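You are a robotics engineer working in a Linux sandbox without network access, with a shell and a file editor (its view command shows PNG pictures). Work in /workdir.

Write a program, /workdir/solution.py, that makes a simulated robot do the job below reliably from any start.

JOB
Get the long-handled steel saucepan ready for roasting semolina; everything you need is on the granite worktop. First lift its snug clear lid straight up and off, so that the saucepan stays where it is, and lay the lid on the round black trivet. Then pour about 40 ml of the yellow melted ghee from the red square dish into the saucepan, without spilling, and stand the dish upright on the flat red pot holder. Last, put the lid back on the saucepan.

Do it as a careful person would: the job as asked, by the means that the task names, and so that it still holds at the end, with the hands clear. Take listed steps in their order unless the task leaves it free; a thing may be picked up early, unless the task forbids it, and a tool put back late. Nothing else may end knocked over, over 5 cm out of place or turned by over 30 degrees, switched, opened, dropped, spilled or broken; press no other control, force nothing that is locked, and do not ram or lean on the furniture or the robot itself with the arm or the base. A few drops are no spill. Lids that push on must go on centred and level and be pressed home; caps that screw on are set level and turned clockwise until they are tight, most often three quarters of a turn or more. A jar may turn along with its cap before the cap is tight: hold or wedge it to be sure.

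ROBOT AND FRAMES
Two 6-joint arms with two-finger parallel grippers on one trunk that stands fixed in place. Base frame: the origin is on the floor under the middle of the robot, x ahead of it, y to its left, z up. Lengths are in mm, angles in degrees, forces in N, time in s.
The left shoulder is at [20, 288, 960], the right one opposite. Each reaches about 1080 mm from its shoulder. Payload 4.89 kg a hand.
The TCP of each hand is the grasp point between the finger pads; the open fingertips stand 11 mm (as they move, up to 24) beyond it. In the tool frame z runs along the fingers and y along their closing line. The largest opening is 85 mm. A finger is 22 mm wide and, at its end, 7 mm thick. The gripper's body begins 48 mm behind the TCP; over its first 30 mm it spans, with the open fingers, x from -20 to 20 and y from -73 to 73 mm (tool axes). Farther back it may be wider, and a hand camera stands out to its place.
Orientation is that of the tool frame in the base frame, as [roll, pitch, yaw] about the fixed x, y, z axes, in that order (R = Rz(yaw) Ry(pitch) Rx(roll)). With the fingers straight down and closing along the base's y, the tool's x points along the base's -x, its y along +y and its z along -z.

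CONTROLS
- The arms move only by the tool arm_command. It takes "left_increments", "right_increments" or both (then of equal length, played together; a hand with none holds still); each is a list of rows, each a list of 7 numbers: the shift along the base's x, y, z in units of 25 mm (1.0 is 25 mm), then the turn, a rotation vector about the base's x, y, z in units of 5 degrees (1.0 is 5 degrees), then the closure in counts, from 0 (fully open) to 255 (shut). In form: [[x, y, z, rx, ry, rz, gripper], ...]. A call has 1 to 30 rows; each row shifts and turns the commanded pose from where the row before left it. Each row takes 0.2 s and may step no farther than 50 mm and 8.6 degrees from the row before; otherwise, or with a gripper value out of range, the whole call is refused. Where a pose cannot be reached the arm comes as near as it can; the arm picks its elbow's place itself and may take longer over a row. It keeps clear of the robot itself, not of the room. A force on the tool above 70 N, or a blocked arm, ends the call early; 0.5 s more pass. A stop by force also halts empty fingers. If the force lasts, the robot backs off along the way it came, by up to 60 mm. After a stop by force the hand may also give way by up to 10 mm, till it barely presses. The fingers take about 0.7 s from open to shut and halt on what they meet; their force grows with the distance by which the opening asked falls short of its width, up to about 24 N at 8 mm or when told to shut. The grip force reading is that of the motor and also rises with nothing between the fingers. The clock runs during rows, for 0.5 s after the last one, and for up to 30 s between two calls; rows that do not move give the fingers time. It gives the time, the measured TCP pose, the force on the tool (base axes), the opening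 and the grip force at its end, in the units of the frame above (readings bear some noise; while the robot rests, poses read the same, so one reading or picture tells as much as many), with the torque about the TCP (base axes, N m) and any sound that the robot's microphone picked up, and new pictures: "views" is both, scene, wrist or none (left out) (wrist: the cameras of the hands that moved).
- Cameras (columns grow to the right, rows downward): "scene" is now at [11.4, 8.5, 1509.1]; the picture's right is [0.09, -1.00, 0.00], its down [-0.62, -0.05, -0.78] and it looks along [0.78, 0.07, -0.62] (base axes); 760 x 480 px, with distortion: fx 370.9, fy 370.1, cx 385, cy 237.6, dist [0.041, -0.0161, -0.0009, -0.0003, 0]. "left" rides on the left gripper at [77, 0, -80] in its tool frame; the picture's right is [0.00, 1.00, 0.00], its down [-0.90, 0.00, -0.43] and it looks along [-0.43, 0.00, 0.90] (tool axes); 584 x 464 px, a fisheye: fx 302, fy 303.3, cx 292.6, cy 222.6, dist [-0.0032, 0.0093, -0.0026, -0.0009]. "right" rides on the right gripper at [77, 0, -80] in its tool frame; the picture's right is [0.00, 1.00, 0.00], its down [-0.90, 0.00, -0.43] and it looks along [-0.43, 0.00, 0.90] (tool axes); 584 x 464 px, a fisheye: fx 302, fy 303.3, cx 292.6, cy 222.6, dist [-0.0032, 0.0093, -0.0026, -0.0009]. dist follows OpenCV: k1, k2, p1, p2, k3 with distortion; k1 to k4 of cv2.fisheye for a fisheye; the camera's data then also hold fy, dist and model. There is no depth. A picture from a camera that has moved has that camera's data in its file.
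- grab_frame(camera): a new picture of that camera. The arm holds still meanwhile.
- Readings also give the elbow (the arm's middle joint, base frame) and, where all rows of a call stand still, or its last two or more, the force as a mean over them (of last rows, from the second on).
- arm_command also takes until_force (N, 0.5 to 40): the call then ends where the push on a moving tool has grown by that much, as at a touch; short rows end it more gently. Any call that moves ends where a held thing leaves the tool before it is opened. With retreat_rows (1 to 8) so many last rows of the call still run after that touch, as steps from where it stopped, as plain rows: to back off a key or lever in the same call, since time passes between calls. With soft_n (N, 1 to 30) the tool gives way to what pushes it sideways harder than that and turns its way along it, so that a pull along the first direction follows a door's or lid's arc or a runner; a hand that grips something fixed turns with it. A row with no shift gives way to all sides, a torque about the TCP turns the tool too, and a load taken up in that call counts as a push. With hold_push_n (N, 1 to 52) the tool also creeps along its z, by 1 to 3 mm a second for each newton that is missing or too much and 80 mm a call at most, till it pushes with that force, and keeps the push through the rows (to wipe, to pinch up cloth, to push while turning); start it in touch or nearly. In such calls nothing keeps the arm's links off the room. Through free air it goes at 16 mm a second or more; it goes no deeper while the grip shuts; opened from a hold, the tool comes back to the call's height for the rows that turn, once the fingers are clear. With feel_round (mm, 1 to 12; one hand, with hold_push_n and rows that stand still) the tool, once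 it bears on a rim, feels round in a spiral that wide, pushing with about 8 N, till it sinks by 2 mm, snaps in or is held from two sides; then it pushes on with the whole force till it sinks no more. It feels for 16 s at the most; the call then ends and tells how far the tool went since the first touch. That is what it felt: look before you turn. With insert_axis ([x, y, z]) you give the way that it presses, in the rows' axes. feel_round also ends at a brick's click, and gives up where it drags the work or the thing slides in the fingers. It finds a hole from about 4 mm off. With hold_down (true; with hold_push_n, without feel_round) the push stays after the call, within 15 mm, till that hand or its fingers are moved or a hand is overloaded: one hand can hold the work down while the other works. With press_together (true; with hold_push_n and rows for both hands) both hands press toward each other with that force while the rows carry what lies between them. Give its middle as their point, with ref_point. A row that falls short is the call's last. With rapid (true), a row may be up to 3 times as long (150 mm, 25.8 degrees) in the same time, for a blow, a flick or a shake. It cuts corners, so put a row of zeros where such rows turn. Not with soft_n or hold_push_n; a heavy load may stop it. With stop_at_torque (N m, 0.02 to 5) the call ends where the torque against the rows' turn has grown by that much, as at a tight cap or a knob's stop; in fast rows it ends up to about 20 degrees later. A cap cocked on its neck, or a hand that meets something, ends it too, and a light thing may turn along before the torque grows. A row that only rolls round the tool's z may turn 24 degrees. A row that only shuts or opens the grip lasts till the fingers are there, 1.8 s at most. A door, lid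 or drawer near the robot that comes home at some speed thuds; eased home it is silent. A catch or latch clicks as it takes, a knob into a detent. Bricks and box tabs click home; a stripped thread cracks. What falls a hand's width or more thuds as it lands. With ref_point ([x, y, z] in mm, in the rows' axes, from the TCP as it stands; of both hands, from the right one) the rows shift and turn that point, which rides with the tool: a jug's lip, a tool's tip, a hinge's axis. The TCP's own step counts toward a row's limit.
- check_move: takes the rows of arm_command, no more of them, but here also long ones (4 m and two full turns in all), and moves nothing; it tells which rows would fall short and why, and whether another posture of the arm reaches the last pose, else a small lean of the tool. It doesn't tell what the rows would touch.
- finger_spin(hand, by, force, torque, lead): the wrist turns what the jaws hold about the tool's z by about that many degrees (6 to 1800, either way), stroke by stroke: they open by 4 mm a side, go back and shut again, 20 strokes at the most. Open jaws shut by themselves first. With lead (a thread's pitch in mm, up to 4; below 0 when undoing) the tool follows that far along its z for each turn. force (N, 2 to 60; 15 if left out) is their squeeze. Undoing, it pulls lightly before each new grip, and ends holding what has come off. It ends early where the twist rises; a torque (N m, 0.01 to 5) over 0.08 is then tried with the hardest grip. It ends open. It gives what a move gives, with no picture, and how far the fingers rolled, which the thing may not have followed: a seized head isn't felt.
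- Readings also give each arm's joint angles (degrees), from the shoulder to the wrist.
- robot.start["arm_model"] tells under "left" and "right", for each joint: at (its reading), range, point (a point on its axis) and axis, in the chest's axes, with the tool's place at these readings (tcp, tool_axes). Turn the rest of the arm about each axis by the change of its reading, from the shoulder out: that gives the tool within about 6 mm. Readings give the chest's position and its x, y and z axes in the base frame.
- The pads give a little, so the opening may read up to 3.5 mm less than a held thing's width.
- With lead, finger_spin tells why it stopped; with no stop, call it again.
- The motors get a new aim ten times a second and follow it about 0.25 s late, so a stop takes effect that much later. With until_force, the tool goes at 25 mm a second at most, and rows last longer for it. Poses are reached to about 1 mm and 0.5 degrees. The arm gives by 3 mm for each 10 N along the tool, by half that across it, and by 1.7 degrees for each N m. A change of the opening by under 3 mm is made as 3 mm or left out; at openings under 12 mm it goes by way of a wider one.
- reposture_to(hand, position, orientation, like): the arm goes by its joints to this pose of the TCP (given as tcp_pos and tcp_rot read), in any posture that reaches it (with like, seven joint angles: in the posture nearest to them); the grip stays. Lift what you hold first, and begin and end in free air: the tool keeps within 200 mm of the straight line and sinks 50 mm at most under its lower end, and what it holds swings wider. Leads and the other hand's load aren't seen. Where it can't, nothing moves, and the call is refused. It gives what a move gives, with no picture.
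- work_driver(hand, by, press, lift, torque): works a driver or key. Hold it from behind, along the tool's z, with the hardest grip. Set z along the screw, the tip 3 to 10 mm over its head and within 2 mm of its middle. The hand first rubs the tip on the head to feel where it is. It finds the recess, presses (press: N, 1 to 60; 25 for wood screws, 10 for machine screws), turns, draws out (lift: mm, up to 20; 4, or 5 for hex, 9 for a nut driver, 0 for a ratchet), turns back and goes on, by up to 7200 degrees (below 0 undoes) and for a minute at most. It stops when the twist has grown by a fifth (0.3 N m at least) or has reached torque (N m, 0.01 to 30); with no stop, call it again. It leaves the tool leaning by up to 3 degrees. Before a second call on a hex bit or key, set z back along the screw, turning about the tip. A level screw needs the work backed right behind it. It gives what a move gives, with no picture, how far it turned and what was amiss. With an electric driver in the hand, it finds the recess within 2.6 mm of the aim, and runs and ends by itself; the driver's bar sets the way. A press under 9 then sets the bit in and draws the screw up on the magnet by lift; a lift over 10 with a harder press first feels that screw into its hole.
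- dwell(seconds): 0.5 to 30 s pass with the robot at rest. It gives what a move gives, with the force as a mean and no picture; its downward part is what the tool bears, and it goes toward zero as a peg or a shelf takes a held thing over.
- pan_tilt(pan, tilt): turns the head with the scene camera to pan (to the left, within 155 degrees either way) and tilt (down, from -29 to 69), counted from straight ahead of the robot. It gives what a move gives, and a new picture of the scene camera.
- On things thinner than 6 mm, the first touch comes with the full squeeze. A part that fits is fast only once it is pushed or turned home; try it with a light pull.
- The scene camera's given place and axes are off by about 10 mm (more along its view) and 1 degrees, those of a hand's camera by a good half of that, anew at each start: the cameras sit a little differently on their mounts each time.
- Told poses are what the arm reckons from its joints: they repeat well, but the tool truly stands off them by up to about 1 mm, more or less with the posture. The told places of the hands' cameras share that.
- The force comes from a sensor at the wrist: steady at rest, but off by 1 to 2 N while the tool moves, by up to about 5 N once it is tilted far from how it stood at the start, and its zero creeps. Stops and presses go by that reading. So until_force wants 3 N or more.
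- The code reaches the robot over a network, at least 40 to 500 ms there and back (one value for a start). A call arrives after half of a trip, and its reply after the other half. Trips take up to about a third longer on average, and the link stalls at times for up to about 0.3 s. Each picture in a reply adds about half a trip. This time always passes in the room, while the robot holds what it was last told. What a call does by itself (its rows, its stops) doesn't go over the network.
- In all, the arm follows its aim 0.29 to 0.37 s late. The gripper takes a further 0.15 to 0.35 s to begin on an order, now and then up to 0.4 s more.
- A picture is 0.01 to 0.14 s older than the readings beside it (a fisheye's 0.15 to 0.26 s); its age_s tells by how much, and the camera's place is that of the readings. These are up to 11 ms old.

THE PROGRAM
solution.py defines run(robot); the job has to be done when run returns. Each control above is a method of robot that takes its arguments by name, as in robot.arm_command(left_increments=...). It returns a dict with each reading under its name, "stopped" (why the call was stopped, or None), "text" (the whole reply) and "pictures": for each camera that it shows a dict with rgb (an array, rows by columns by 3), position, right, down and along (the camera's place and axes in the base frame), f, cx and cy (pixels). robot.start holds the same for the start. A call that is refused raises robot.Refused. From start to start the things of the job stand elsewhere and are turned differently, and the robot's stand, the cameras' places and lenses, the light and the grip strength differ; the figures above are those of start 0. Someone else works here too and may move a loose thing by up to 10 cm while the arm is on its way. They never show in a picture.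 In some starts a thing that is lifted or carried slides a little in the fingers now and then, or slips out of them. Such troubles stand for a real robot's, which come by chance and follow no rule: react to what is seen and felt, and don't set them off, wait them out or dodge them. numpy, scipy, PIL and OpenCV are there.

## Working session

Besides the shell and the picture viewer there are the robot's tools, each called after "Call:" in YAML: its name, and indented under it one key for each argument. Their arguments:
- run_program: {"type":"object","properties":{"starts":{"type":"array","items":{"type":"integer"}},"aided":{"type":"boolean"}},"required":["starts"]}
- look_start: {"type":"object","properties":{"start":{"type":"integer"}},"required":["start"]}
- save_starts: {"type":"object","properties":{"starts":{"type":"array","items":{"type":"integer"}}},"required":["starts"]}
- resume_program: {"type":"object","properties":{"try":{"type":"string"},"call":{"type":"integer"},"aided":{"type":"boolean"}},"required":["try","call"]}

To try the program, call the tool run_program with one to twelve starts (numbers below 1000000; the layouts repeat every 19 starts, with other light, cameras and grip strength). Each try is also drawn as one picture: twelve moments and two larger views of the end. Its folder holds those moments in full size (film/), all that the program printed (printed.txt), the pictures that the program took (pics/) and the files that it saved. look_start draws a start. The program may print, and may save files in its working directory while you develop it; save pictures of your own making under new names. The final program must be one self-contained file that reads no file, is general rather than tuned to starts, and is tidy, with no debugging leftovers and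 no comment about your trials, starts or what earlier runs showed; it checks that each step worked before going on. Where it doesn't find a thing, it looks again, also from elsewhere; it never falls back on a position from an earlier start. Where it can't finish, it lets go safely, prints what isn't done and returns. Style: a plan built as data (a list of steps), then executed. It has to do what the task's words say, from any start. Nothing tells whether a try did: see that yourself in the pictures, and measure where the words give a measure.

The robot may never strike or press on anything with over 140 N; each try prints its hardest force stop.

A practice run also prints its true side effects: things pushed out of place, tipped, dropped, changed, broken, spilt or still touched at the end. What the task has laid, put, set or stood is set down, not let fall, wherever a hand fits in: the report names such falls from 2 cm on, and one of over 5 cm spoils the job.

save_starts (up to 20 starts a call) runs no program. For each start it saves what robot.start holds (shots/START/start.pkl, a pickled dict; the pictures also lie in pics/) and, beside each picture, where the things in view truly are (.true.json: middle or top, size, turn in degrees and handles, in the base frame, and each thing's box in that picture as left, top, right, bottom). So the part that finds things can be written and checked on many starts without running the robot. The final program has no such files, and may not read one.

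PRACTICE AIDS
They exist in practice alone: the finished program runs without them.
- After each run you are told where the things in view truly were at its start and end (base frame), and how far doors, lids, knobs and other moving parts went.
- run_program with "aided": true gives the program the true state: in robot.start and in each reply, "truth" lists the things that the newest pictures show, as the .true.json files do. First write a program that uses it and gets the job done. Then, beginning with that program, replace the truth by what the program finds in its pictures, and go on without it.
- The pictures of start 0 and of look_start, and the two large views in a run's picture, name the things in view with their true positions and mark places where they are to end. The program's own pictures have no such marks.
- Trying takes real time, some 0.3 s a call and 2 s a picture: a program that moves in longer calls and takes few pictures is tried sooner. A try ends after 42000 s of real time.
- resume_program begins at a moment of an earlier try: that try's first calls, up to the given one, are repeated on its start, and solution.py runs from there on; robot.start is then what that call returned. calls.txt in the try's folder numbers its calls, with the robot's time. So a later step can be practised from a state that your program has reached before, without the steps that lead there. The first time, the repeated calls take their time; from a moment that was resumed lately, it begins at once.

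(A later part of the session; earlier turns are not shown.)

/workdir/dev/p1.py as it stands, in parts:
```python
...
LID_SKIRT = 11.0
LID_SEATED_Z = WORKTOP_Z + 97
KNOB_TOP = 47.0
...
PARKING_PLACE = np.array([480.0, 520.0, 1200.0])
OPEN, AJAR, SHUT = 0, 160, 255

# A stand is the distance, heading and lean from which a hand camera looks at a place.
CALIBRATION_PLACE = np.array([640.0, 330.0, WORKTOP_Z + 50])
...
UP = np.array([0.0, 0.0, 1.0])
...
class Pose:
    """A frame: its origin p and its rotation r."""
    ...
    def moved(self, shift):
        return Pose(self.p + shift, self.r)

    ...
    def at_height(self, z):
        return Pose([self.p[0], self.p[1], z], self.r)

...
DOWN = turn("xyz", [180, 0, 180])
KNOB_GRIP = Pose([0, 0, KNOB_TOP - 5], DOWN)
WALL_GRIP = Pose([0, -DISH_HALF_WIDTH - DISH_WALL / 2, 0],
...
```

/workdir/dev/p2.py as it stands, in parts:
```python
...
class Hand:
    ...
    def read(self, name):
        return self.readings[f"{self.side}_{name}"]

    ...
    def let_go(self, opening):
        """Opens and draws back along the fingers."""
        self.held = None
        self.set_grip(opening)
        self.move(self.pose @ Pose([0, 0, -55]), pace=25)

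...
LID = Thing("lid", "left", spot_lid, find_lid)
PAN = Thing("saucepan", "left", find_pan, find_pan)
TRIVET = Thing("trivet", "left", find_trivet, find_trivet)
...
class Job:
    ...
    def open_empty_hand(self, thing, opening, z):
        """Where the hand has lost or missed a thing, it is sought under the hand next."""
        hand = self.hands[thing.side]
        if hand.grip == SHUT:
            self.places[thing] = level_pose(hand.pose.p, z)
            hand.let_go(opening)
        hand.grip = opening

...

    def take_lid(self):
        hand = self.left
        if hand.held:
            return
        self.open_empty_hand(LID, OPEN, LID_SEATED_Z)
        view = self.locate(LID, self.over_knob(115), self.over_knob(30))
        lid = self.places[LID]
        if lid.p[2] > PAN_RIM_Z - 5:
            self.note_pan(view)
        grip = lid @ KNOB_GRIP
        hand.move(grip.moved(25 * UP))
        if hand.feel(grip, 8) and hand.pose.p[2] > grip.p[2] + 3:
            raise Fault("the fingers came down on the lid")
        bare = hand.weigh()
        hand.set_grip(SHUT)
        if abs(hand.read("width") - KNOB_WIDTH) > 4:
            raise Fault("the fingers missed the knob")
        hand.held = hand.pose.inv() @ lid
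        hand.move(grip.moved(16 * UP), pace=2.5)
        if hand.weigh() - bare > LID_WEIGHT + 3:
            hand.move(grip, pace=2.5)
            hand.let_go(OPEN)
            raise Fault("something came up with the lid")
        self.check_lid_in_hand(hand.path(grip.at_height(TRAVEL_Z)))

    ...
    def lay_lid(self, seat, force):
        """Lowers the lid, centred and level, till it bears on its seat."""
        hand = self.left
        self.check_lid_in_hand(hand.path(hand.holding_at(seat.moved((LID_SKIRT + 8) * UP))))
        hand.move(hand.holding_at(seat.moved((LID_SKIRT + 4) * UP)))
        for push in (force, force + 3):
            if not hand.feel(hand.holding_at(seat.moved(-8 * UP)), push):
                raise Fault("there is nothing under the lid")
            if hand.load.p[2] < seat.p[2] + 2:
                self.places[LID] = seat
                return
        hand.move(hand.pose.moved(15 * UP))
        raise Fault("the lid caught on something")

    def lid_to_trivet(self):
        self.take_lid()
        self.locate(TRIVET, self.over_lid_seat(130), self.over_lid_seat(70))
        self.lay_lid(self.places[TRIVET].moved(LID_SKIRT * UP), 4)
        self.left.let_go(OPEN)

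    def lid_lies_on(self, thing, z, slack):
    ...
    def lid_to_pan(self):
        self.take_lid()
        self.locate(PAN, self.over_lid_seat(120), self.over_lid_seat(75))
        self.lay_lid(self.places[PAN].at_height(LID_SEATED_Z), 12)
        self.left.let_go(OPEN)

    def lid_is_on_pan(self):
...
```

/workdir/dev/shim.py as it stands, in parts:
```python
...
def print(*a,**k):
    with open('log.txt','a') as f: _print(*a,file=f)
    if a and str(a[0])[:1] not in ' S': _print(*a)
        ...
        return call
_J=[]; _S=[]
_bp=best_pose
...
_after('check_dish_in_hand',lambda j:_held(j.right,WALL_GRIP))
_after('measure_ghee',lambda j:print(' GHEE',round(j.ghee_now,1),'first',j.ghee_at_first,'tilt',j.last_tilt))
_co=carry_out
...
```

Call:
run_program:
  starts: [5,18,20,100,101,102,103,104,105,106,107,108]
  aided: true

```text
start 5: the program ran to its end; ended at 234 s after 88 calls; force stops 0; side effects: none; picture: runs/013_start5/film.png
truly, at the start (base frame, mm): saucepan lid middle [590.0, 49.0, 1015.0], turned 94.0 degrees; trivet middle [597.0, 541.0, 909.0], turned 165.0 degrees; red square dish middle [620.0, -150.0, 926.0], turned -90.0 degrees; saucepan middle [584.0, 132.0, 949.0], turned 94.0 degrees; pot holder middle [591.0, -365.0, 906.0], turned 32.0 degrees
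truly, at the end (base frame, mm): saucepan lid middle [590.0, 50.0, 1015.0], turned 97.0 degrees; trivet middle [597.0, 541.0, 909.0], turned 165.0 degrees; red square dish middle [596.0, -375.0, 937.0], turned -90.0 degrees; saucepan middle [584.0, 132.0, 949.0], turned 94.0 degrees; pot holder middle [592.0, -364.0, 906.0], turned 32.0 degrees
truly, parts that move: top baking unit drawer slides from 0 (shut) to 475 (open) mm: 0 at the start, 0 to 0 on the way, 0 at the end; simmer burner knob turns from 0 (shut) to 170 (open) degrees: 0 at the start, 0 to 0 on the way, 0 at the end; second baking unit drawer slides from 0 (shut) to 475 (open) mm: 0 at the start, 0 to 0 on the way, 0 at the end; power burner knob turns from 0 (shut) to 170 (open) degrees: 0 at the start, 0 to 0 on the way, 0 at the end
put the lid back on the saucepan: the left hand stopped short: stopped in row 7 (left hand): the held thing left the tool; the commanded pose is now the measured one
Done, with 40 ml of ghee poured.

start 18: the program ran to its end; ended at 186 s after 76 calls; force stops 0; side effects: none; picture: runs/013_start18/film.png
truly, at the start (base frame, mm): saucepan lid middle [700.0, 100.0, 1015.0], turned -90.0 degrees; trivet middle [687.0, 507.0, 909.0], turned 114.0 degrees; red square dish middle [699.0, -241.0, 926.0], turned -179.0 degrees; saucepan middle [700.0, 17.0, 949.0], turned -90.0 degrees; pot holder middle [837.0, -493.0, 906.0], turned 92.0 degrees
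truly, at the end (base frame, mm): saucepan lid middle [701.0, 100.0, 1015.0], turned -90.0 degrees; trivet middle [687.0, 507.0, 909.0], turned 114.0 degrees; red square dish middle [847.0, -493.0, 937.0], turned -180.0 degrees; saucepan middle [700.0, 17.0, 949.0], turned -90.0 degrees; pot holder middle [837.0, -492.0, 906.0], turned 92.0 degrees
truly, parts that move: top baking unit drawer slides from 0 (shut) to 475 (open) mm: 0 at the start, 0 to 0 on the way, 0 at the end; simmer burner knob turns from 0 (shut) to 170 (open) degrees: 0 at the start, 0 to 0 on the way, 0 at the end; second baking unit drawer slides from 0 (shut) to 475 (open) mm: 0 at the start, 0 to 0 on the way, 0 at the end; power burner knob turns from 0 (shut) to 170 (open) degrees: 0 at the start, 0 to 0 on the way, 0 at the end
Done, with 40 ml of ghee poured.

start 20: the program ran to its end; ended at 176 s after 77 calls; force stops 0; side effects: none; picture: runs/013_start20/film.png
truly, at the start (base frame, mm): saucepan lid middle [657.0, 266.0, 1015.0], turned -103.0 degrees; trivet middle [718.0, 561.0, 909.0], turned -175.0 degrees; red square dish middle [649.0, -296.0, 926.0], turned 103.0 degrees; saucepan middle [638.0, 185.0, 949.0], turned -103.0 degrees; pot holder middle [764.0, -493.0, 906.0], turned 10.0 degrees
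truly, at the end (base frame, mm): saucepan lid middle [658.0, 265.0, 1015.0], turned -100.0 degrees; trivet middle [718.0, 561.0, 909.0], turned -175.0 degrees; red square dish middle [764.0, -504.0, 937.0], turned 91.0 degrees; saucepan middle [638.0, 185.0, 949.0], turned -103.0 degrees; pot holder middle [764.0, -492.0, 906.0], turned 10.0 degrees
truly, parts that move: top baking unit drawer slides from 0 (shut) to 475 (open) mm: 0 at the start, 0 to 0 on the way, 0 at the end; simmer burner knob turns from 0 (shut) to 170 (open) degrees: 0 at the start, 0 to 0 on the way, 0 at the end; second baking unit drawer slides from 0 (shut) to 475 (open) mm: 0 at the start, 0 to 0 on the way, 0 at the end; power burner knob turns from 0 (shut) to 170 (open) degrees: 0 at the start, 0 to 0 on the way, 0 at the end
Done, with 40 ml of ghee poured.

start 100: the program ran to its end; ended at 191 s after 77 calls; force stops 0; side effects: none; picture: runs/013_start100/film.png
truly, at the start (base frame, mm): saucepan lid middle [590.0, 49.0, 1015.0], turned 94.0 degrees; trivet middle [597.0, 541.0, 909.0], turned 165.0 degrees; red square dish middle [620.0, -150.0, 926.0], turned -90.0 degrees; saucepan middle [584.0, 132.0, 949.0], turned 94.0 degrees; pot holder middle [591.0, -365.0, 906.0], turned 32.0 degrees
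truly, at the end (base frame, mm): saucepan lid middle [589.0, 49.0, 1015.0], turned 97.0 degrees; trivet middle [597.0, 541.0, 909.0], turned 165.0 degrees; red square dish middle [595.0, -375.0, 937.0], turned -90.0 degrees; saucepan middle [584.0, 132.0, 949.0], turned 94.0 degrees; pot holder middle [591.0, -364.0, 906.0], turned 32.0 degrees
truly, parts that move: top baking unit drawer slides from 0 (shut) to 475 (open) mm: 0 at the start, 0 to 0 on the way, 0 at the end; simmer burner knob turns from 0 (shut) to 170 (open) degrees: 0 at the start, 0 to 0 on the way, 0 at the end; second baking unit drawer slides from 0 (shut) to 475 (open) mm: 0 at the start, 0 to 0 on the way, 0 at the end; power burner knob turns from 0 (shut) to 170 (open) degrees: 0 at the start, 0 to 0 on the way, 0 at the end
Done, with 40 ml of ghee poured.

start 101: the program ran to its end; ended at 189 s after 77 calls; force stops 0; side effects: none; picture: runs/013_start101/film.png
truly, at the start (base frame, mm): saucepan lid middle [576.0, 189.0, 1015.0], turned -73.0 degrees; trivet middle [632.0, 450.0, 909.0], turned -148.0 degrees; red square dish middle [688.0, -178.0, 926.0], turned 155.0 degrees; saucepan middle [600.0, 109.0, 949.0], turned -73.0 degrees; pot holder middle [705.0, -455.0, 906.0], turned -36.0 degrees
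truly, at the end (base frame, mm): saucepan lid middle [576.0, 189.0, 1015.0], turned -78.0 degrees; trivet middle [632.0, 450.0, 909.0], turned -148.0 degrees; red square dish middle [698.0, -464.0, 937.0], turned 180.0 degrees; saucepan middle [600.0, 110.0, 949.0], turned -73.0 degrees; pot holder middle [705.0, -455.0, 906.0], turned -36.0 degrees
truly, parts that move: top baking unit drawer slides from 0 (shut) to 475 (open) mm: 0 at the start, 0 to 0 on the way, 0 at the end; simmer burner knob turns from 0 (shut) to 170 (open) degrees: 0 at the start, 0 to 0 on the way, 0 at the end; second baking unit drawer slides from 0 (shut) to 475 (open) mm: 0 at the start, 0 to 0 on the way, 0 at the end; power burner knob turns from 0 (shut) to 170 (open) degrees: 0 at the start, 0 to 0 on the way, 0 at the end
Done, with 39 ml of ghee poured.

start 102: the program ran to its end; ended at 173 s after 76 calls; force stops 0; side effects: none; picture: runs/013_start102/film.png
truly, at the start (base frame, mm): saucepan lid middle [600.0, 100.0, 1015.0], turned -90.0 degrees; trivet middle [527.0, 371.0, 909.0], turned 98.0 degrees; red square dish middle [553.0, -235.0, 926.0], turned 165.0 degrees; saucepan middle [600.0, 17.0, 949.0], turned -90.0 degrees; pot holder middle [715.0, -438.0, 906.0], turned 97.0 degrees
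truly, at the end (base frame, mm): saucepan lid middle [599.0, 99.0, 1015.0], turned -89.0 degrees; trivet middle [527.0, 371.0, 909.0], turned 98.0 degrees; red square dish middle [726.0, -437.0, 937.0], turned -180.0 degrees; saucepan middle [600.0, 17.0, 949.0], turned -90.0 degrees; pot holder middle [715.0, -437.0, 906.0], turned 97.0 degrees; simmer burner knob middle [788.0, -631.0, 928.0], turned to 0.0 degrees (shut 0.0, open 170.0); small blue bowl middle [800.0, 380.0, 926.0], turned -90.0 degrees
truly, parts that move: simmer burner knob turns from 0 (shut) to 170 (open) degrees: 0 at the start, 0 to 0 on the way, 0 at the end; top baking unit drawer slides from 0 (shut) to 475 (open) mm: 0 at the start, 0 to 0 on the way, 0 at the end; second baking unit drawer slides from 0 (shut) to 475 (open) mm: 0 at the start, 0 to 0 on the way, 0 at the end; power burner knob turns from 0 (shut) to 170 (open) degrees: 0 at the start, 0 to 0 on the way, 0 at the end
Done, with 39 ml of ghee poured.

start 103: the program ran to its end; ended at 187 s after 77 calls; force stops 0; side effects: none; picture: runs/013_start103/film.png
truly, at the start (base frame, mm): saucepan lid middle [650.0, 100.0, 1015.0], turned -90.0 degrees; trivet middle [593.0, 608.0, 909.0], turned -126.0 degrees; red square dish middle [554.0, -278.0, 926.0], turned 155.0 degrees; saucepan middle [650.0, 17.0, 949.0], turned -90.0 degrees; pot holder middle [823.0, -444.0, 906.0], turned -97.0 degrees
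truly, at the end (base frame, mm): saucepan lid middle [650.0, 100.0, 1015.0], turned -90.0 degrees; trivet middle [593.0, 608.0, 909.0], turned -126.0 degrees; red square dish middle [813.0, -443.0, 937.0], turned 179.0 degrees; saucepan middle [650.0, 17.0, 949.0], turned -90.0 degrees; pot holder middle [826.0, -443.0, 906.0], turned -97.0 degrees
truly, parts that move: top baking unit drawer slides from 0 (shut) to 475 (open) mm: 0 at the start, 0 to 0 on the way, 0 at the end; simmer burner knob turns from 0 (shut) to 170 (open) degrees: 0 at the start, 0 to 0 on the way, 0 at the end; second baking unit drawer slides from 0 (shut) to 475 (open) mm: 0 at the start, 0 to 0 on the way, 0 at the end; power burner knob turns from 0 (shut) to 170 (open) degrees: 0 at the start, 0 to 0 on the way, 0 at the end
Done, with 39 ml of ghee poured.

start 104: the program ran to its end; ended at 201 s after 76 calls; force stops 0; side effects: none; picture: runs/013_start104/film.png
truly, at the start (base frame, mm): saucepan lid middle [650.0, 50.0, 1015.0], turned -90.0 degrees; trivet middle [581.0, 284.0, 909.0], turned -16.0 degrees; red square dish middle [620.0, -250.0, 926.0], turned -90.0 degrees; saucepan middle [650.0, -33.0, 949.0], turned -90.0 degrees; pot holder middle [760.0, -510.0, 906.0], turned 137.0 degrees
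truly, at the end (base frame, mm): saucepan lid middle [651.0, 50.0, 1015.0], turned -90.0 degrees; trivet middle [581.0, 284.0, 909.0], turned -16.0 degrees; red square dish middle [767.0, -502.0, 937.0], turned -89.0 degrees; saucepan middle [650.0, -33.0, 949.0], turned -90.0 degrees; pot holder middle [760.0, -510.0, 906.0], turned 137.0 degrees
truly, parts that move: top baking unit drawer slides from 0 (shut) to 475 (open) mm: 0 at the start, 0 to 0 on the way, 0 at the end; simmer burner knob turns from 0 (shut) to 170 (open) degrees: 0 at the start, 0 to 0 on the way, 0 at the end; second baking unit drawer slides from 0 (shut) to 475 (open) mm: 0 at the start, 0 to 0 on the way, 0 at the end; power burner knob turns from 0 (shut) to 170 (open) degrees: 0 at the start, 0 to 0 on the way, 0 at the end
Done, with 40 ml of ghee poured.

start 105: the program ran to its end; ended at 199 s after 77 calls; force stops 0; side effects: none; picture: runs/013_start105/film.png
truly, at the start (base frame, mm): saucepan lid middle [587.0, 2.0, 1015.0], turned 96.0 degrees; trivet middle [681.0, 562.0, 909.0], turned 107.0 degrees; red square dish middle [518.0, -237.0, 926.0], turned -20.0 degrees; saucepan middle [578.0, 85.0, 949.0], turned 96.0 degrees; pot holder middle [600.0, -486.0, 906.0], turned 174.0 degrees
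truly, at the end (base frame, mm): saucepan lid middle [587.0, 1.0, 1015.0], turned 96.0 degrees; trivet middle [681.0, 562.0, 909.0], turned 107.0 degrees; red square dish middle [601.0, -475.0, 937.0], turned 0.0 degrees; saucepan middle [578.0, 85.0, 949.0], turned 96.0 degrees; pot holder middle [600.0, -486.0, 906.0], turned 174.0 degrees; simmer burner knob middle [788.0, -631.0, 928.0], turned to 0.0 degrees (shut 0.0, open 170.0); small blue bowl middle [800.0, 380.0, 926.0], turned -90.0 degrees
truly, parts that move: simmer burner knob turns from 0 (shut) to 170 (open) degrees: 0 at the start, 0 to 0 on the way, 0 at the end; top baking unit drawer slides from 0 (shut) to 475 (open) mm: 0 at the start, 0 to 0 on the way, 0 at the end; second baking unit drawer slides from 0 (shut) to 475 (open) mm: 0 at the start, 0 to 0 on the way, 0 at the end; power burner knob turns from 0 (shut) to 170 (open) degrees: 0 at the start, 0 to 0 on the way, 0 at the end
Done, with 40 ml of ghee poured.

start 106: the program ran to its end; ended at 198 s after 89 calls; force stops 0; side effects: none; picture: runs/013_start106/film.png
truly, at the start (base frame, mm): saucepan lid middle [650.0, 100.0, 1015.0], turned -90.0 degrees; trivet middle [759.0, 592.0, 909.0], turned 51.0 degrees; red square dish middle [621.0, -243.0, 926.0], turned 4.0 degrees; saucepan middle [650.0, 17.0, 949.0], turned -90.0 degrees; pot holder middle [695.0, -449.0, 906.0], turned -61.0 degrees
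truly, at the end (base frame, mm): saucepan lid middle [649.0, 100.0, 1015.0], turned -90.0 degrees; trivet middle [759.0, 592.0, 909.0], turned 51.0 degrees; red square dish middle [682.0, -456.0, 937.0], turned 1.0 degrees; saucepan middle [650.0, 17.0, 949.0], turned -90.0 degrees; pot holder middle [695.0, -449.0, 906.0], turned -61.0 degrees
truly, parts that move: top baking unit drawer slides from 0 (shut) to 475 (open) mm: 0 at the start, 0 to 0 on the way, 0 at the end; simmer burner knob turns from 0 (shut) to 170 (open) degrees: 0 at the start, 0 to 0 on the way, 0 at the end; second baking unit drawer slides from 0 (shut) to 475 (open) mm: 0 at the start, 0 to 0 on the way, 0 at the end; power burner knob turns from 0 (shut) to 170 (open) degrees: 0 at the start, 0 to 0 on the way, 0 at the end
put the lid back on the saucepan: the left hand stopped short: stopped in row 5 (left hand): the held thing left the tool; the commanded pose is now the measured one
Done, with 40 ml of ghee poured.

start 107: the program ran to its end; ended at 179 s after 76 calls; force stops 0; side effects: none; picture: runs/013_start107/film.png
truly, at the start (base frame, mm): saucepan lid middle [697.0, 90.0, 1015.0], turned 103.0 degrees; trivet middle [663.0, 521.0, 909.0], turned 134.0 degrees; red square dish middle [657.0, -107.0, 926.0], turned -23.0 degrees; saucepan middle [679.0, 171.0, 949.0], turned 103.0 degrees; pot holder middle [653.0, -327.0, 906.0], turned -32.0 degrees
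truly, at the end (base frame, mm): saucepan lid middle [697.0, 89.0, 1015.0], turned 103.0 degrees; trivet middle [663.0, 521.0, 909.0], turned 134.0 degrees; red square dish middle [646.0, -336.0, 937.0], turned 0.0 degrees; saucepan middle [679.0, 171.0, 949.0], turned 103.0 degrees; pot holder middle [653.0, -327.0, 906.0], turned -32.0 degrees
truly, parts that move: top baking unit drawer slides from 0 (shut) to 475 (open) mm: 0 at the start, 0 to 0 on the way, 0 at the end; simmer burner knob turns from 0 (shut) to 170 (open) degrees: 0 at the start, 0 to 0 on the way, 0 at the end; second baking unit drawer slides from 0 (shut) to 475 (open) mm: 0 at the start, 0 to 0 on the way, 0 at the end
Done, with 40 ml of ghee poured.

start 108: the program ran to its end; ended at 188 s after 76 calls; force stops 0; side effects: none; picture: runs/013_start108/film.png
truly, at the start (base frame, mm): saucepan lid middle [600.0, 100.0, 1015.0], turned -90.0 degrees; trivet middle [623.0, 614.0, 909.0], turned 30.0 degrees; red square dish middle [536.0, -238.0, 926.0], turned 109.0 degrees; saucepan middle [600.0, 17.0, 949.0], turned -90.0 degrees; pot holder middle [668.0, -475.0, 906.0], turned 19.0 degrees
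truly, at the end (base frame, mm): saucepan lid middle [600.0, 100.0, 1015.0], turned -89.0 degrees; trivet middle [623.0, 614.0, 909.0], turned 30.0 degrees; red square dish middle [671.0, -489.0, 937.0], turned 91.0 degrees; saucepan middle [600.0, 17.0, 949.0], turned -90.0 degrees; pot holder middle [669.0, -475.0, 906.0], turned 20.0 degrees; simmer burner knob middle [788.0, -631.0, 928.0], turned to 0.0 degrees (shut 0.0, open 170.0); small blue bowl middle [800.0, 380.0, 926.0], turned -90.0 degrees
truly, parts that move: simmer burner knob turns from 0 (shut) to 170 (open) degrees: 0 at the start, 0 to 0 on the way, 0 at the end; top baking unit drawer slides from 0 (shut) to 475 (open) mm: 0 at the start, 0 to 0 on the way, 0 at the end; second baking unit drawer slides from 0 (shut) to 475 (open) mm: 0 at the start, 0 to 0 on the way, 0 at the end; power burner knob turns from 0 (shut) to 170 (open) degrees: 0 at the start, 0 to 0 on the way, 0 at the end
Done, with 40 ml of ghee poured.
```

```bash
cd /workdir; cat > dev/slides.sh <<'E'
for d in runs/$1_*; do f=$d/log.txt; echo -n "$(basename $d): "; grep '^ held' $f | python3 -c "
import sys,re
o=[]
for l in sys.stdin:
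    m=re.search(r'held (\w)\w+ pic \d+ \[(.*?)\] \[(.*?)\]',l); p=[float(x) for x in m.group(2).split()]; r=[float(x) for x in m.group(3).split()]
    o.append(f'{m.group(1)}{p[2]:.0f}/{max(abs(r[0]),abs(r[1])):.0f}')
print(*o)"; done
E
sh dev/slides.sh 013; for s in 5 106; do grep -B7 -A8 'left the tool; the $' runs/013_start$s/log.txt | cut -c1-190; grep -B7 -A8 -m1 'left the tool' runs/013_start$s/log.txt | cut -c1-190; done; echo; grep -h -A2 ' l [0-9]* .* w 85.* 8 ' runs/013_*/log.txt | awk '/ l 1 /' | cut -c1-130 | head -30
```

```text
013_start100: l-3/0 l-6/1 r0/1 r0/1 r0/1 r-1/1 l-8/3 l-8/4
013_start101: l-2/0 l-2/0 r3/1 r-2/2 r-3/2 r-3/2 l-4/0 l-6/4
013_start102: l-2/1 l-2/1 r2/1 r-3/1 r-3/2 r-3/1 l-2/0 l-2/0
013_start103: l-2/0 l-2/0 r0/1 r-0/2 r-1/2 r-14/5 l-2/0 l-2/0
013_start104: l-2/0 l-3/0 r1/1 r2/1 r1/1 r-4/1 l-3/0 l-6/1
013_start105: l-2/1 l-2/1 r1/1 r1/1 r1/1 r-0/1 l-2/0 l-2/0
013_start106: l-3/0 l-3/0 r0/1 r0/1 r0/1 r-5/2 l-13/0 l-14/0
013_start107: l-3/0 l-3/1 r1/1 r1/2 r1/2 r-8/1 l-3/1 l-3/1
013_start108: l-2/0 l-2/0 r-0/2 r-5/1 r-4/1 r-11/1 l-14/0 l-14/0
013_start18: l-2/0 l-2/0 r0/1 r-5/1 r-5/1 r-6/1 l-3/0 l-2/0
013_start20: l-2/0 l-9/0 r0/1 r0/1 r0/1 r-8/1 l-2/0 l-7/3
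013_start5: l-3/0 l-3/0 r1/1 r-2/1 r-2/1 r-9/2 l-3/0 l-3/0
 find lid pic 30 (array([602.4, 542.3, 928.8]), 0.0, 0.7) err [-0.6  0.3] [1.1, 0.75] cpu 0.64
    164.9 l 6 [602.3, 542.1, 1001.1] [179.3, 0.0, 180.0] F [0.1, -0.3, 0.2] w 85.0  
 find lid pic 31 (array([602.6, 542.1, 929.2]), 0.0, 0.6) err [-0.4  0.1] [0.98, 0.76] cpu 0.37
    166.7 l 1 [602.1, 542.1, 996.2] [179.3, 0.0, 180.0] F [-0.3, 0.9, -0.2] w 85.0  
    169.2 l 7 [602.8, 541.4, 971.0] [179.8, 0.0, 180.0] F [-1.2, 0.9, -0.2] w 85.0 8 
    173.1 l 1 [603.3, 541.3, 974.0] [179.9, 0.2, 180.0] F [-1.4, 0.4, 5.8] w 40.2  
    175.7 l 8 [602.6, 541.3, 984.4] [179.4, -0.2, 179.9] F [-0.3, 0.4, -3.2] w 40.2  
    179.1 l 7 [602.1, 541.6, 1082.3] [179.3, 0.0, 179.9] F [0.1, 1.1, -0.6] w 30.8  stopped in row 7 (left hand): the held thing left the tool; the commanded p
put the lid back on the saucepan: the left hand stopped short: stopped in row 7 (left hand): the held thing left the tool; the commanded pose is now the measured one
    181.6 l 1 [602.1, 541.6, 1082.3] [179.3, 0.0, 179.9] F [0.4, 1.2, -0.4] w 85.0  
    183.6 l 5 [602.0, 540.6, 1137.5] [179.3, 0.0, 179.9] F [-0.7, 1.1, -1.3] w 85.0  
    185.3 l 3 [601.9, 541.5, 1153.7] [179.8, 0.0, 179.9] F [-0.3, 0.8, -0.8] w 85.0  
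 find lid pic 33 (array([601.1, 541.6, 928.2]), -0.0, 0.6) err [0.1 0.6] [0.64, 0.29, 0.35, 0.29, 0.33, 0.45, 0.35, 0.36] cpu 2.06
    189.8 l 6 [600.8, 541.5, 1084.8] [179.8, 0.0, 179.9] F [0.5, 0.9, -0.4] w 85.0  
 find lid pic 34 (array([601.3, 541.5, 929. ]), 0.0, 0.5) err [0.3 0.5] [1.1, 0.75] cpu 0.57
    192.9 l 6 [602.3, 540.6, 1001.3] [179.3, -0.1, -179.6] F [-0.6, 1.4, 0.1] w 85.0  
 find lid pic 31 (array([766.3, 594.3, 928.5]), -0.0, 0.2) err [1.3 0.3] [1.1, 0.74] cpu 0.42
    140.1 l 6 [766.1, 594.1, 1000.3] [179.6, 0.1, 180.0] F [0.5, 0.3, -0.1] w 85.3  
 find lid pic 32 (array([766.3, 593.9, 929.1]), 0.0, 0.5) err [ 1.3 -0.1] [0.97, 0.74] cpu 0.43
    141.5 l 1 [766.0, 594.2, 996.8] [179.6, -0.4, -180.0] F [-0.2, -0.1, 0.2] w 85.3  
    143.6 l 7 [767.1, 593.2, 970.2] [179.6, 0.1, 180.0] F [0.0, -0.4, 0.2] w 85.3 8 
    146.7 l 1 [767.1, 593.5, 974.4] [-180.0, 0.4, -180.0] F [-0.9, 1.0, 6.9] w 40.7  
    149.0 l 8 [767.0, 593.7, 982.9] [179.0, -0.1, -180.0] F [0.4, 0.2, -3.9] w 40.7  
    151.6 l 7 [765.3, 593.3, 1079.9] [179.4, -0.4, 180.0] F [-0.2, -0.2, -0.6] w 0.0  stopped in row 5 (left hand): the held thing left the tool; the commanded p
put the lid back on the saucepan: the left hand stopped short: stopped in row 5 (left hand): the held thing left the tool; the commanded pose is now the measured one
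    153.5 l 1 [765.3, 593.5, 1080.1] [179.4, -0.4, 180.0] F [-0.4, 0.1, -0.4] w 85.3  
    155.2 l 5 [765.7, 592.3, 1134.7] [179.4, -0.4, 180.0] F [0.3, 0.1, -0.8] w 85.3  
    156.5 l 3 [764.7, 593.5, 1154.6] [179.9, 0.1, 180.0] F [0.0, 0.1, -0.8] w 85.3  
 find lid pic 34 (array([765.9, 595.2, 928.3]), 0.0, 0.7) err [1.9 0.2] [0.68, 0.22, 0.3, 0.42, 0.46, 0.6, 0.48, 0.45] cpu 1.93
    160.4 l 6 [766.7, 594.9, 1084.9] [179.5, -0.1, 180.0] F [-0.1, 0.4, 0.2] w 85.3  
 find lid pic 35 (array([765.9, 595.5, 928.8]), 0.0, 0.3) err [1.9 0.5] [1.1, 0.72] cpu 0.55
    162.9 l 6 [765.6, 595.1, 1000.8] [179.5, -0.1, 180.0] F [0.0, 0.1, -0.1] w 85.3  

    79.8 l 1 [591.0, 48.1, 1042.5] [-179.8, 0.2, -180.0] F [-1.0, -1.7, 8.4] w 40.4  
    78.0 l 1 [576.3, 190.3, 1042.5] [-179.9, 0.1, 179.9] F [-0.1, 0.6, 4.1] w 40.9  
    160.5 l 1 [636.2, 452.8, 974.3] [-179.9, 0.0, 180.0] F [-0.5, 0.5, 5.0] w 40.9  
    73.1 l 1 [599.6, 99.2, 1041.5] [179.9, 0.1, 179.9] F [-0.4, -1.3, 5.0] w 40.8  
    76.3 l 1 [651.1, 100.4, 1042.5] [179.9, 0.0, -180.0] F [-1.1, 2.2, 8.5] w 40.8  
    156.8 l 1 [598.1, 608.8, 974.2] [-180.0, 0.2, -179.8] F [-0.1, -1.1, 5.9] w 40.8  
    82.8 l 1 [649.0, 48.5, 1042.0] [-180.0, 0.4, 179.9] F [0.5, -0.1, 6.1] w 40.6  
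    169.3 l 1 [589.6, 283.6, 973.8] [-179.9, 0.3, -180.0] F [-1.1, -0.8, 4.3] w 40.6  
    81.3 l 1 [586.5, 1.1, 1041.5] [179.7, 0.8, 179.7] F [-0.7, 1.7, 6.4] w 40.4  
    167.5 l 1 [684.6, 564.8, 973.3] [179.9, 0.1, -179.9] F [-0.6, 0.1, 5.0] w 40.4  
    72.5 l 1 [651.9, 99.8, 1042.6] [-179.9, 0.1, -180.0] F [0.5, 0.3, 8.8] w 40.7  
    146.7 l 1 [767.1, 593.5, 974.4] [-180.0, 0.4, -180.0] F [-0.9, 1.0, 6.9] w 40.7  
    169.8 l 1 [766.1, 594.9, 974.3] [-180.0, 0.0, -180.0] F [-0.5, -0.1, 5.8] w 40.7  
    75.4 l 1 [697.4, 90.8, 1043.1] [-180.0, 0.3, 179.8] F [-1.3, 0.0, 3.7] w 40.5  
    151.0 l 1 [671.4, 522.7, 975.0] [179.9, 0.1, -179.9] F [-0.8, -1.0, 5.0] w 40.5  
    77.4 l 1 [600.0, 99.7, 1042.1] [-180.0, 0.1, 179.8] F [-0.8, 1.0, 5.7] w 40.8  
    157.7 l 1 [627.9, 612.1, 973.9] [180.0, 0.4, -179.9] F [-0.4, -0.1, 5.5] w 40.8  
    77.5 l 1 [698.0, 99.2, 1041.4] [180.0, 0.3, -179.9] F [-0.8, 0.7, 4.4] w 40.9  
    156.5 l 1 [684.2, 508.8, 973.2] [-179.9, -0.1, -179.8] F [-0.8, 0.9, 7.9] w 40.9  
    72.1 l 1 [657.8, 266.2, 1041.9] [-179.9, -0.2, -179.9] F [-0.2, -0.5, 6.8] w 40.3  
    148.3 l 1 [717.2, 559.9, 974.0] [179.9, 0.1, 179.9] F [-1.4, -0.2, 6.6] w 40.3  
    84.6 l 1 [589.3, 49.0, 1042.1] [-180.0, 0.5, 179.9] F [-0.9, 0.1, 5.9] w 40.2  
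    173.1 l 1 [603.3, 541.3, 974.0] [179.9, 0.2, 180.0] F [-1.4, 0.4, 5.8] w 40.2  
    201.5 l 1 [601.6, 541.5, 974.0] [-179.9, 0.3, -180.0] F [-1.7, -0.3, 6.8] w 40.2  
```

```bash
cd /workdir; python - <<'E'
s=open('dev/p1.py').read()
s=s.replace("KNOB_GRIP = Pose([0, 0, KNOB_TOP - 5], DOWN)","KNOB_GRIP = Pose([0, 0, KNOB_TOP - 2.5], DOWN)")
s=s.replace("OPEN, AJAR, SHUT = 0, 160, 255\n","OPEN, AJAR, SHUT = 0, 160, 255\nSAFE_SLIDE = 5.0                     # of the knob in the fingers\n")
open('dev/p1.py','w').write(s)
s=open('dev/p2.py').read()
s=s.replace('''    def take_lid(self):
        hand = self.left
        if hand.held:
            return
        self.open_empty_hand(LID, OPEN, LID_SEATED_Z)
''','''    def take_lid(self):
        """Lifts the lid, and takes it anew if it has slid far down in the fingers on the way up."""
        hand = self.left
        if hand.held:
            return
        self.lift_lid()
        for _ in range(2):
            if (KNOB_GRIP @ hand.held).p[2] > -SAFE_SLIDE:
                return
            self.lay_lid(self.places[LID], 4)
            self.lift_lid()

    def lift_lid(self):
        hand = self.left
        self.open_empty_hand(LID, OPEN, LID_SEATED_Z)
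''')
s=s.replace('''        """Lowers the lid, centred and level, till it bears on its seat."""''','''        """Lowers the lid, centred and level, till it bears on its seat, and lets go."""''')
s=s.replace('''                self.places[LID] = seat
                return
''','''                self.places[LID] = seat
                return hand.let_go(OPEN)
''')
s=s.replace('''        self.lay_lid(self.places[TRIVET].moved(LID_SKIRT * UP), 4)
        self.left.let_go(OPEN)
''','''        self.lay_lid(self.places[TRIVET].moved(LID_SKIRT * UP), 4)
''')
s=s.replace('''        self.lay_lid(self.places[PAN].at_height(LID_SEATED_Z), 12)
        self.left.let_go(OPEN)
''','''        self.lay_lid(self.places[PAN].at_height(LID_SEATED_Z), 12)
''')
open('dev/p2.py','w').write(s)
E
grep -h -i 'mean' runs/00[2-8]*/printed.txt | cut -c1-260 | head -20; grep -n -i 'dwell\|mean' dev/e*.py | head -20
```

```text
left_mean force: [-0.02, 0.83, 6.13]
right_mean force: [0.23, -0.07, -0.36]
left_mean force: [0.06, -0.35, -3.69]
right_mean force: [0.16, -0.24, -0.71]
dev/e1.py:19:        b.upd(robot.dwell(seconds=2)); b.show('left','dwell')
dev/e4.py:16:        b.upd(robot.dwell(seconds=3)); return b.last['right_mean force'][2]
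dev/e4.py:24:        print('CYC',tag,b.last['time_s'],seq,w,w.mean().round(3))
dev/e4.py:39:            b.upd(robot.dwell(seconds=2)); b.pic('right',f't{t}')
```

```bash
cd /workdir; cat dev/e4.py; grep -h 'CYC' runs/00*/printed.txt | cut -c1-260
```

```text
def run(robot):
    b=B(robot)
    lid=np.array(b.truth['saucepan lid']['centre']); D=b.truth['red square dish']; d=np.array(D['centre']); d[2]=952
    lid_off(b)
    b.go('left',[450,500,1200])
    yaw=(D['yaw']+45)%90-45
    Rg=Rx(11)*down(180); pg=np.array([0,-52,0.])
    def tool(o,Rd): return o+Rd.apply(pg),Rd*Rg
    for y,dist,lean in [(0,330,-20),(70,260,-20),(0,200,10)]:
        view(b,'right',[d[0],d[1],940],dist,y,lean)
    b.g('right',190)
    p,R=tool(d,Rz(yaw))
    b.go('right',p-R.apply([0,0,70]),R); b.pic('right','above')
    b.go('right',p,R,until_force=5)
    def fz():
        b.upd(robot.dwell(seconds=3)); return b.last['right_mean force'][2]
    def cycles(tag,n=4):
        seq=[fz()]
        for i in range(n):
            b.g('right',255); b.go('right',p+[0,0,12],R,mm=4); seq.append(fz())
            if i==n-1: b.pic('right',tag)
            b.go('right',p+[0,0,-.5],R,mm=4); b.g('right',190); seq.append(fz())
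        seq=np.array(seq); w=(seq[:-2:2]+seq[2::2])/2-seq[1::2]
        print('CYC',tag,b.last['time_s'],seq,w,w.mean().round(3))
        b.pic('right','rest'+tag)
    cycles('full')
    e=np.array([-1,1,0])/2**.5; lip=e*63; head=0; ax=np.cross([0,0,1],e)
    def pour(t):
        Rd=Rz(head)*Rot.from_rotvec(ax*t,degrees=True); z=997+12+52*np.cos(np.radians(t))-12*np.sin(np.radians(t))-max(0,t-20)*.8
        return tool(np.array([lid[0],lid[1],max(z,1012)])-Rd.apply(lip),Rd)
    for top in (40,46,52,75):
        b.g('right',255)
        b.go('right',p+[0,0,125],R,mm=12)
        b.go('right',*pour(0),mm=15,deg=3); b.g('right',255,5); b.pic('right','t0')
        t0=0
        for t in [20,30,top,top,top,30,20,0]:
            n=max(1,int(abs(t-t0)/2))
            b.follow('right',[pour(a) for a in np.linspace(t0,t,n+1)[1:]]); t0=t
            b.upd(robot.dwell(seconds=2)); b.pic('right',f't{t}')
            if np.linalg.norm(b.pos('right')-pour(t)[0])>4: print('short',t); return
        b.go('right',p+[0,0,125],R,mm=15,deg=3)
        b.go('right',p+[0,0,10],R,mm=15,deg=3)
        b.go('right',p,R,mm=3); b.g('right',190)
        cycles(f'after{top}')
    b.go('right',p-R.apply([0,0,70]),R)
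    view(b,'left',[lid[0],lid[1],1000],250,-20,-10)
CYC full 97.2 [-0.51 -3.42 -0.36 -3.66 -0.51 -4.19  0.11 -3.87 -0.46] [2.985 3.225 3.99  3.695] 3.474
CYC after40 210.4 [-0.95 -4.17 -0.44 -3.98 -0.82 -4.32 -1.22 -4.52 -0.26] [3.475 3.35  3.3   3.78 ] 3.476
CYC after46 324.3 [-0.09 -3.61 -0.06 -3.82 -0.98 -3.9  -0.46 -3.96 -0.59] [3.535 3.3   3.18  3.435] 3.362
CYC after52 439.7 [-0.24 -3.35 -0.26 -3.64 -0.03 -4.01 -1.32 -3.54 -0.86] [3.1   3.495 3.335 2.45 ] 3.095
CYC after75 559.3 [-0.45 -3.96 -0.78 -3.43 -0.87 -3.48 -0.91 -3.54 -0.66] [3.345 2.605 2.59  2.755] 2.824
```

```bash
cd /workdir; python - <<'E'
s=open('dev/shim.py').read()
s=s.replace("""print(' GHEE',round(j.ghee_now,1),'first',j.ghee_at_first,'tilt',j.last_tilt)""","""print(' GHEE',round(j.ghee_now,1),'first',j.ghee_at_first,'tilt',j.last_tilt,'F',j.right.readings.get('right_mean force'),'T',j.right.read('torque'),'t',j.robot.last['time_s'],'real',round(_time.time()-_T0))""")
s=s.replace("_J=[]; _S=[]","_J=[]; _S=[]; _T0=_time.time()")
open('dev/shim.py','w').write(s)
E
cat dev/p1.py dev/p2.py dev/shim.py > solution.py; python -c "import solution"
```

```text
(no output)
```

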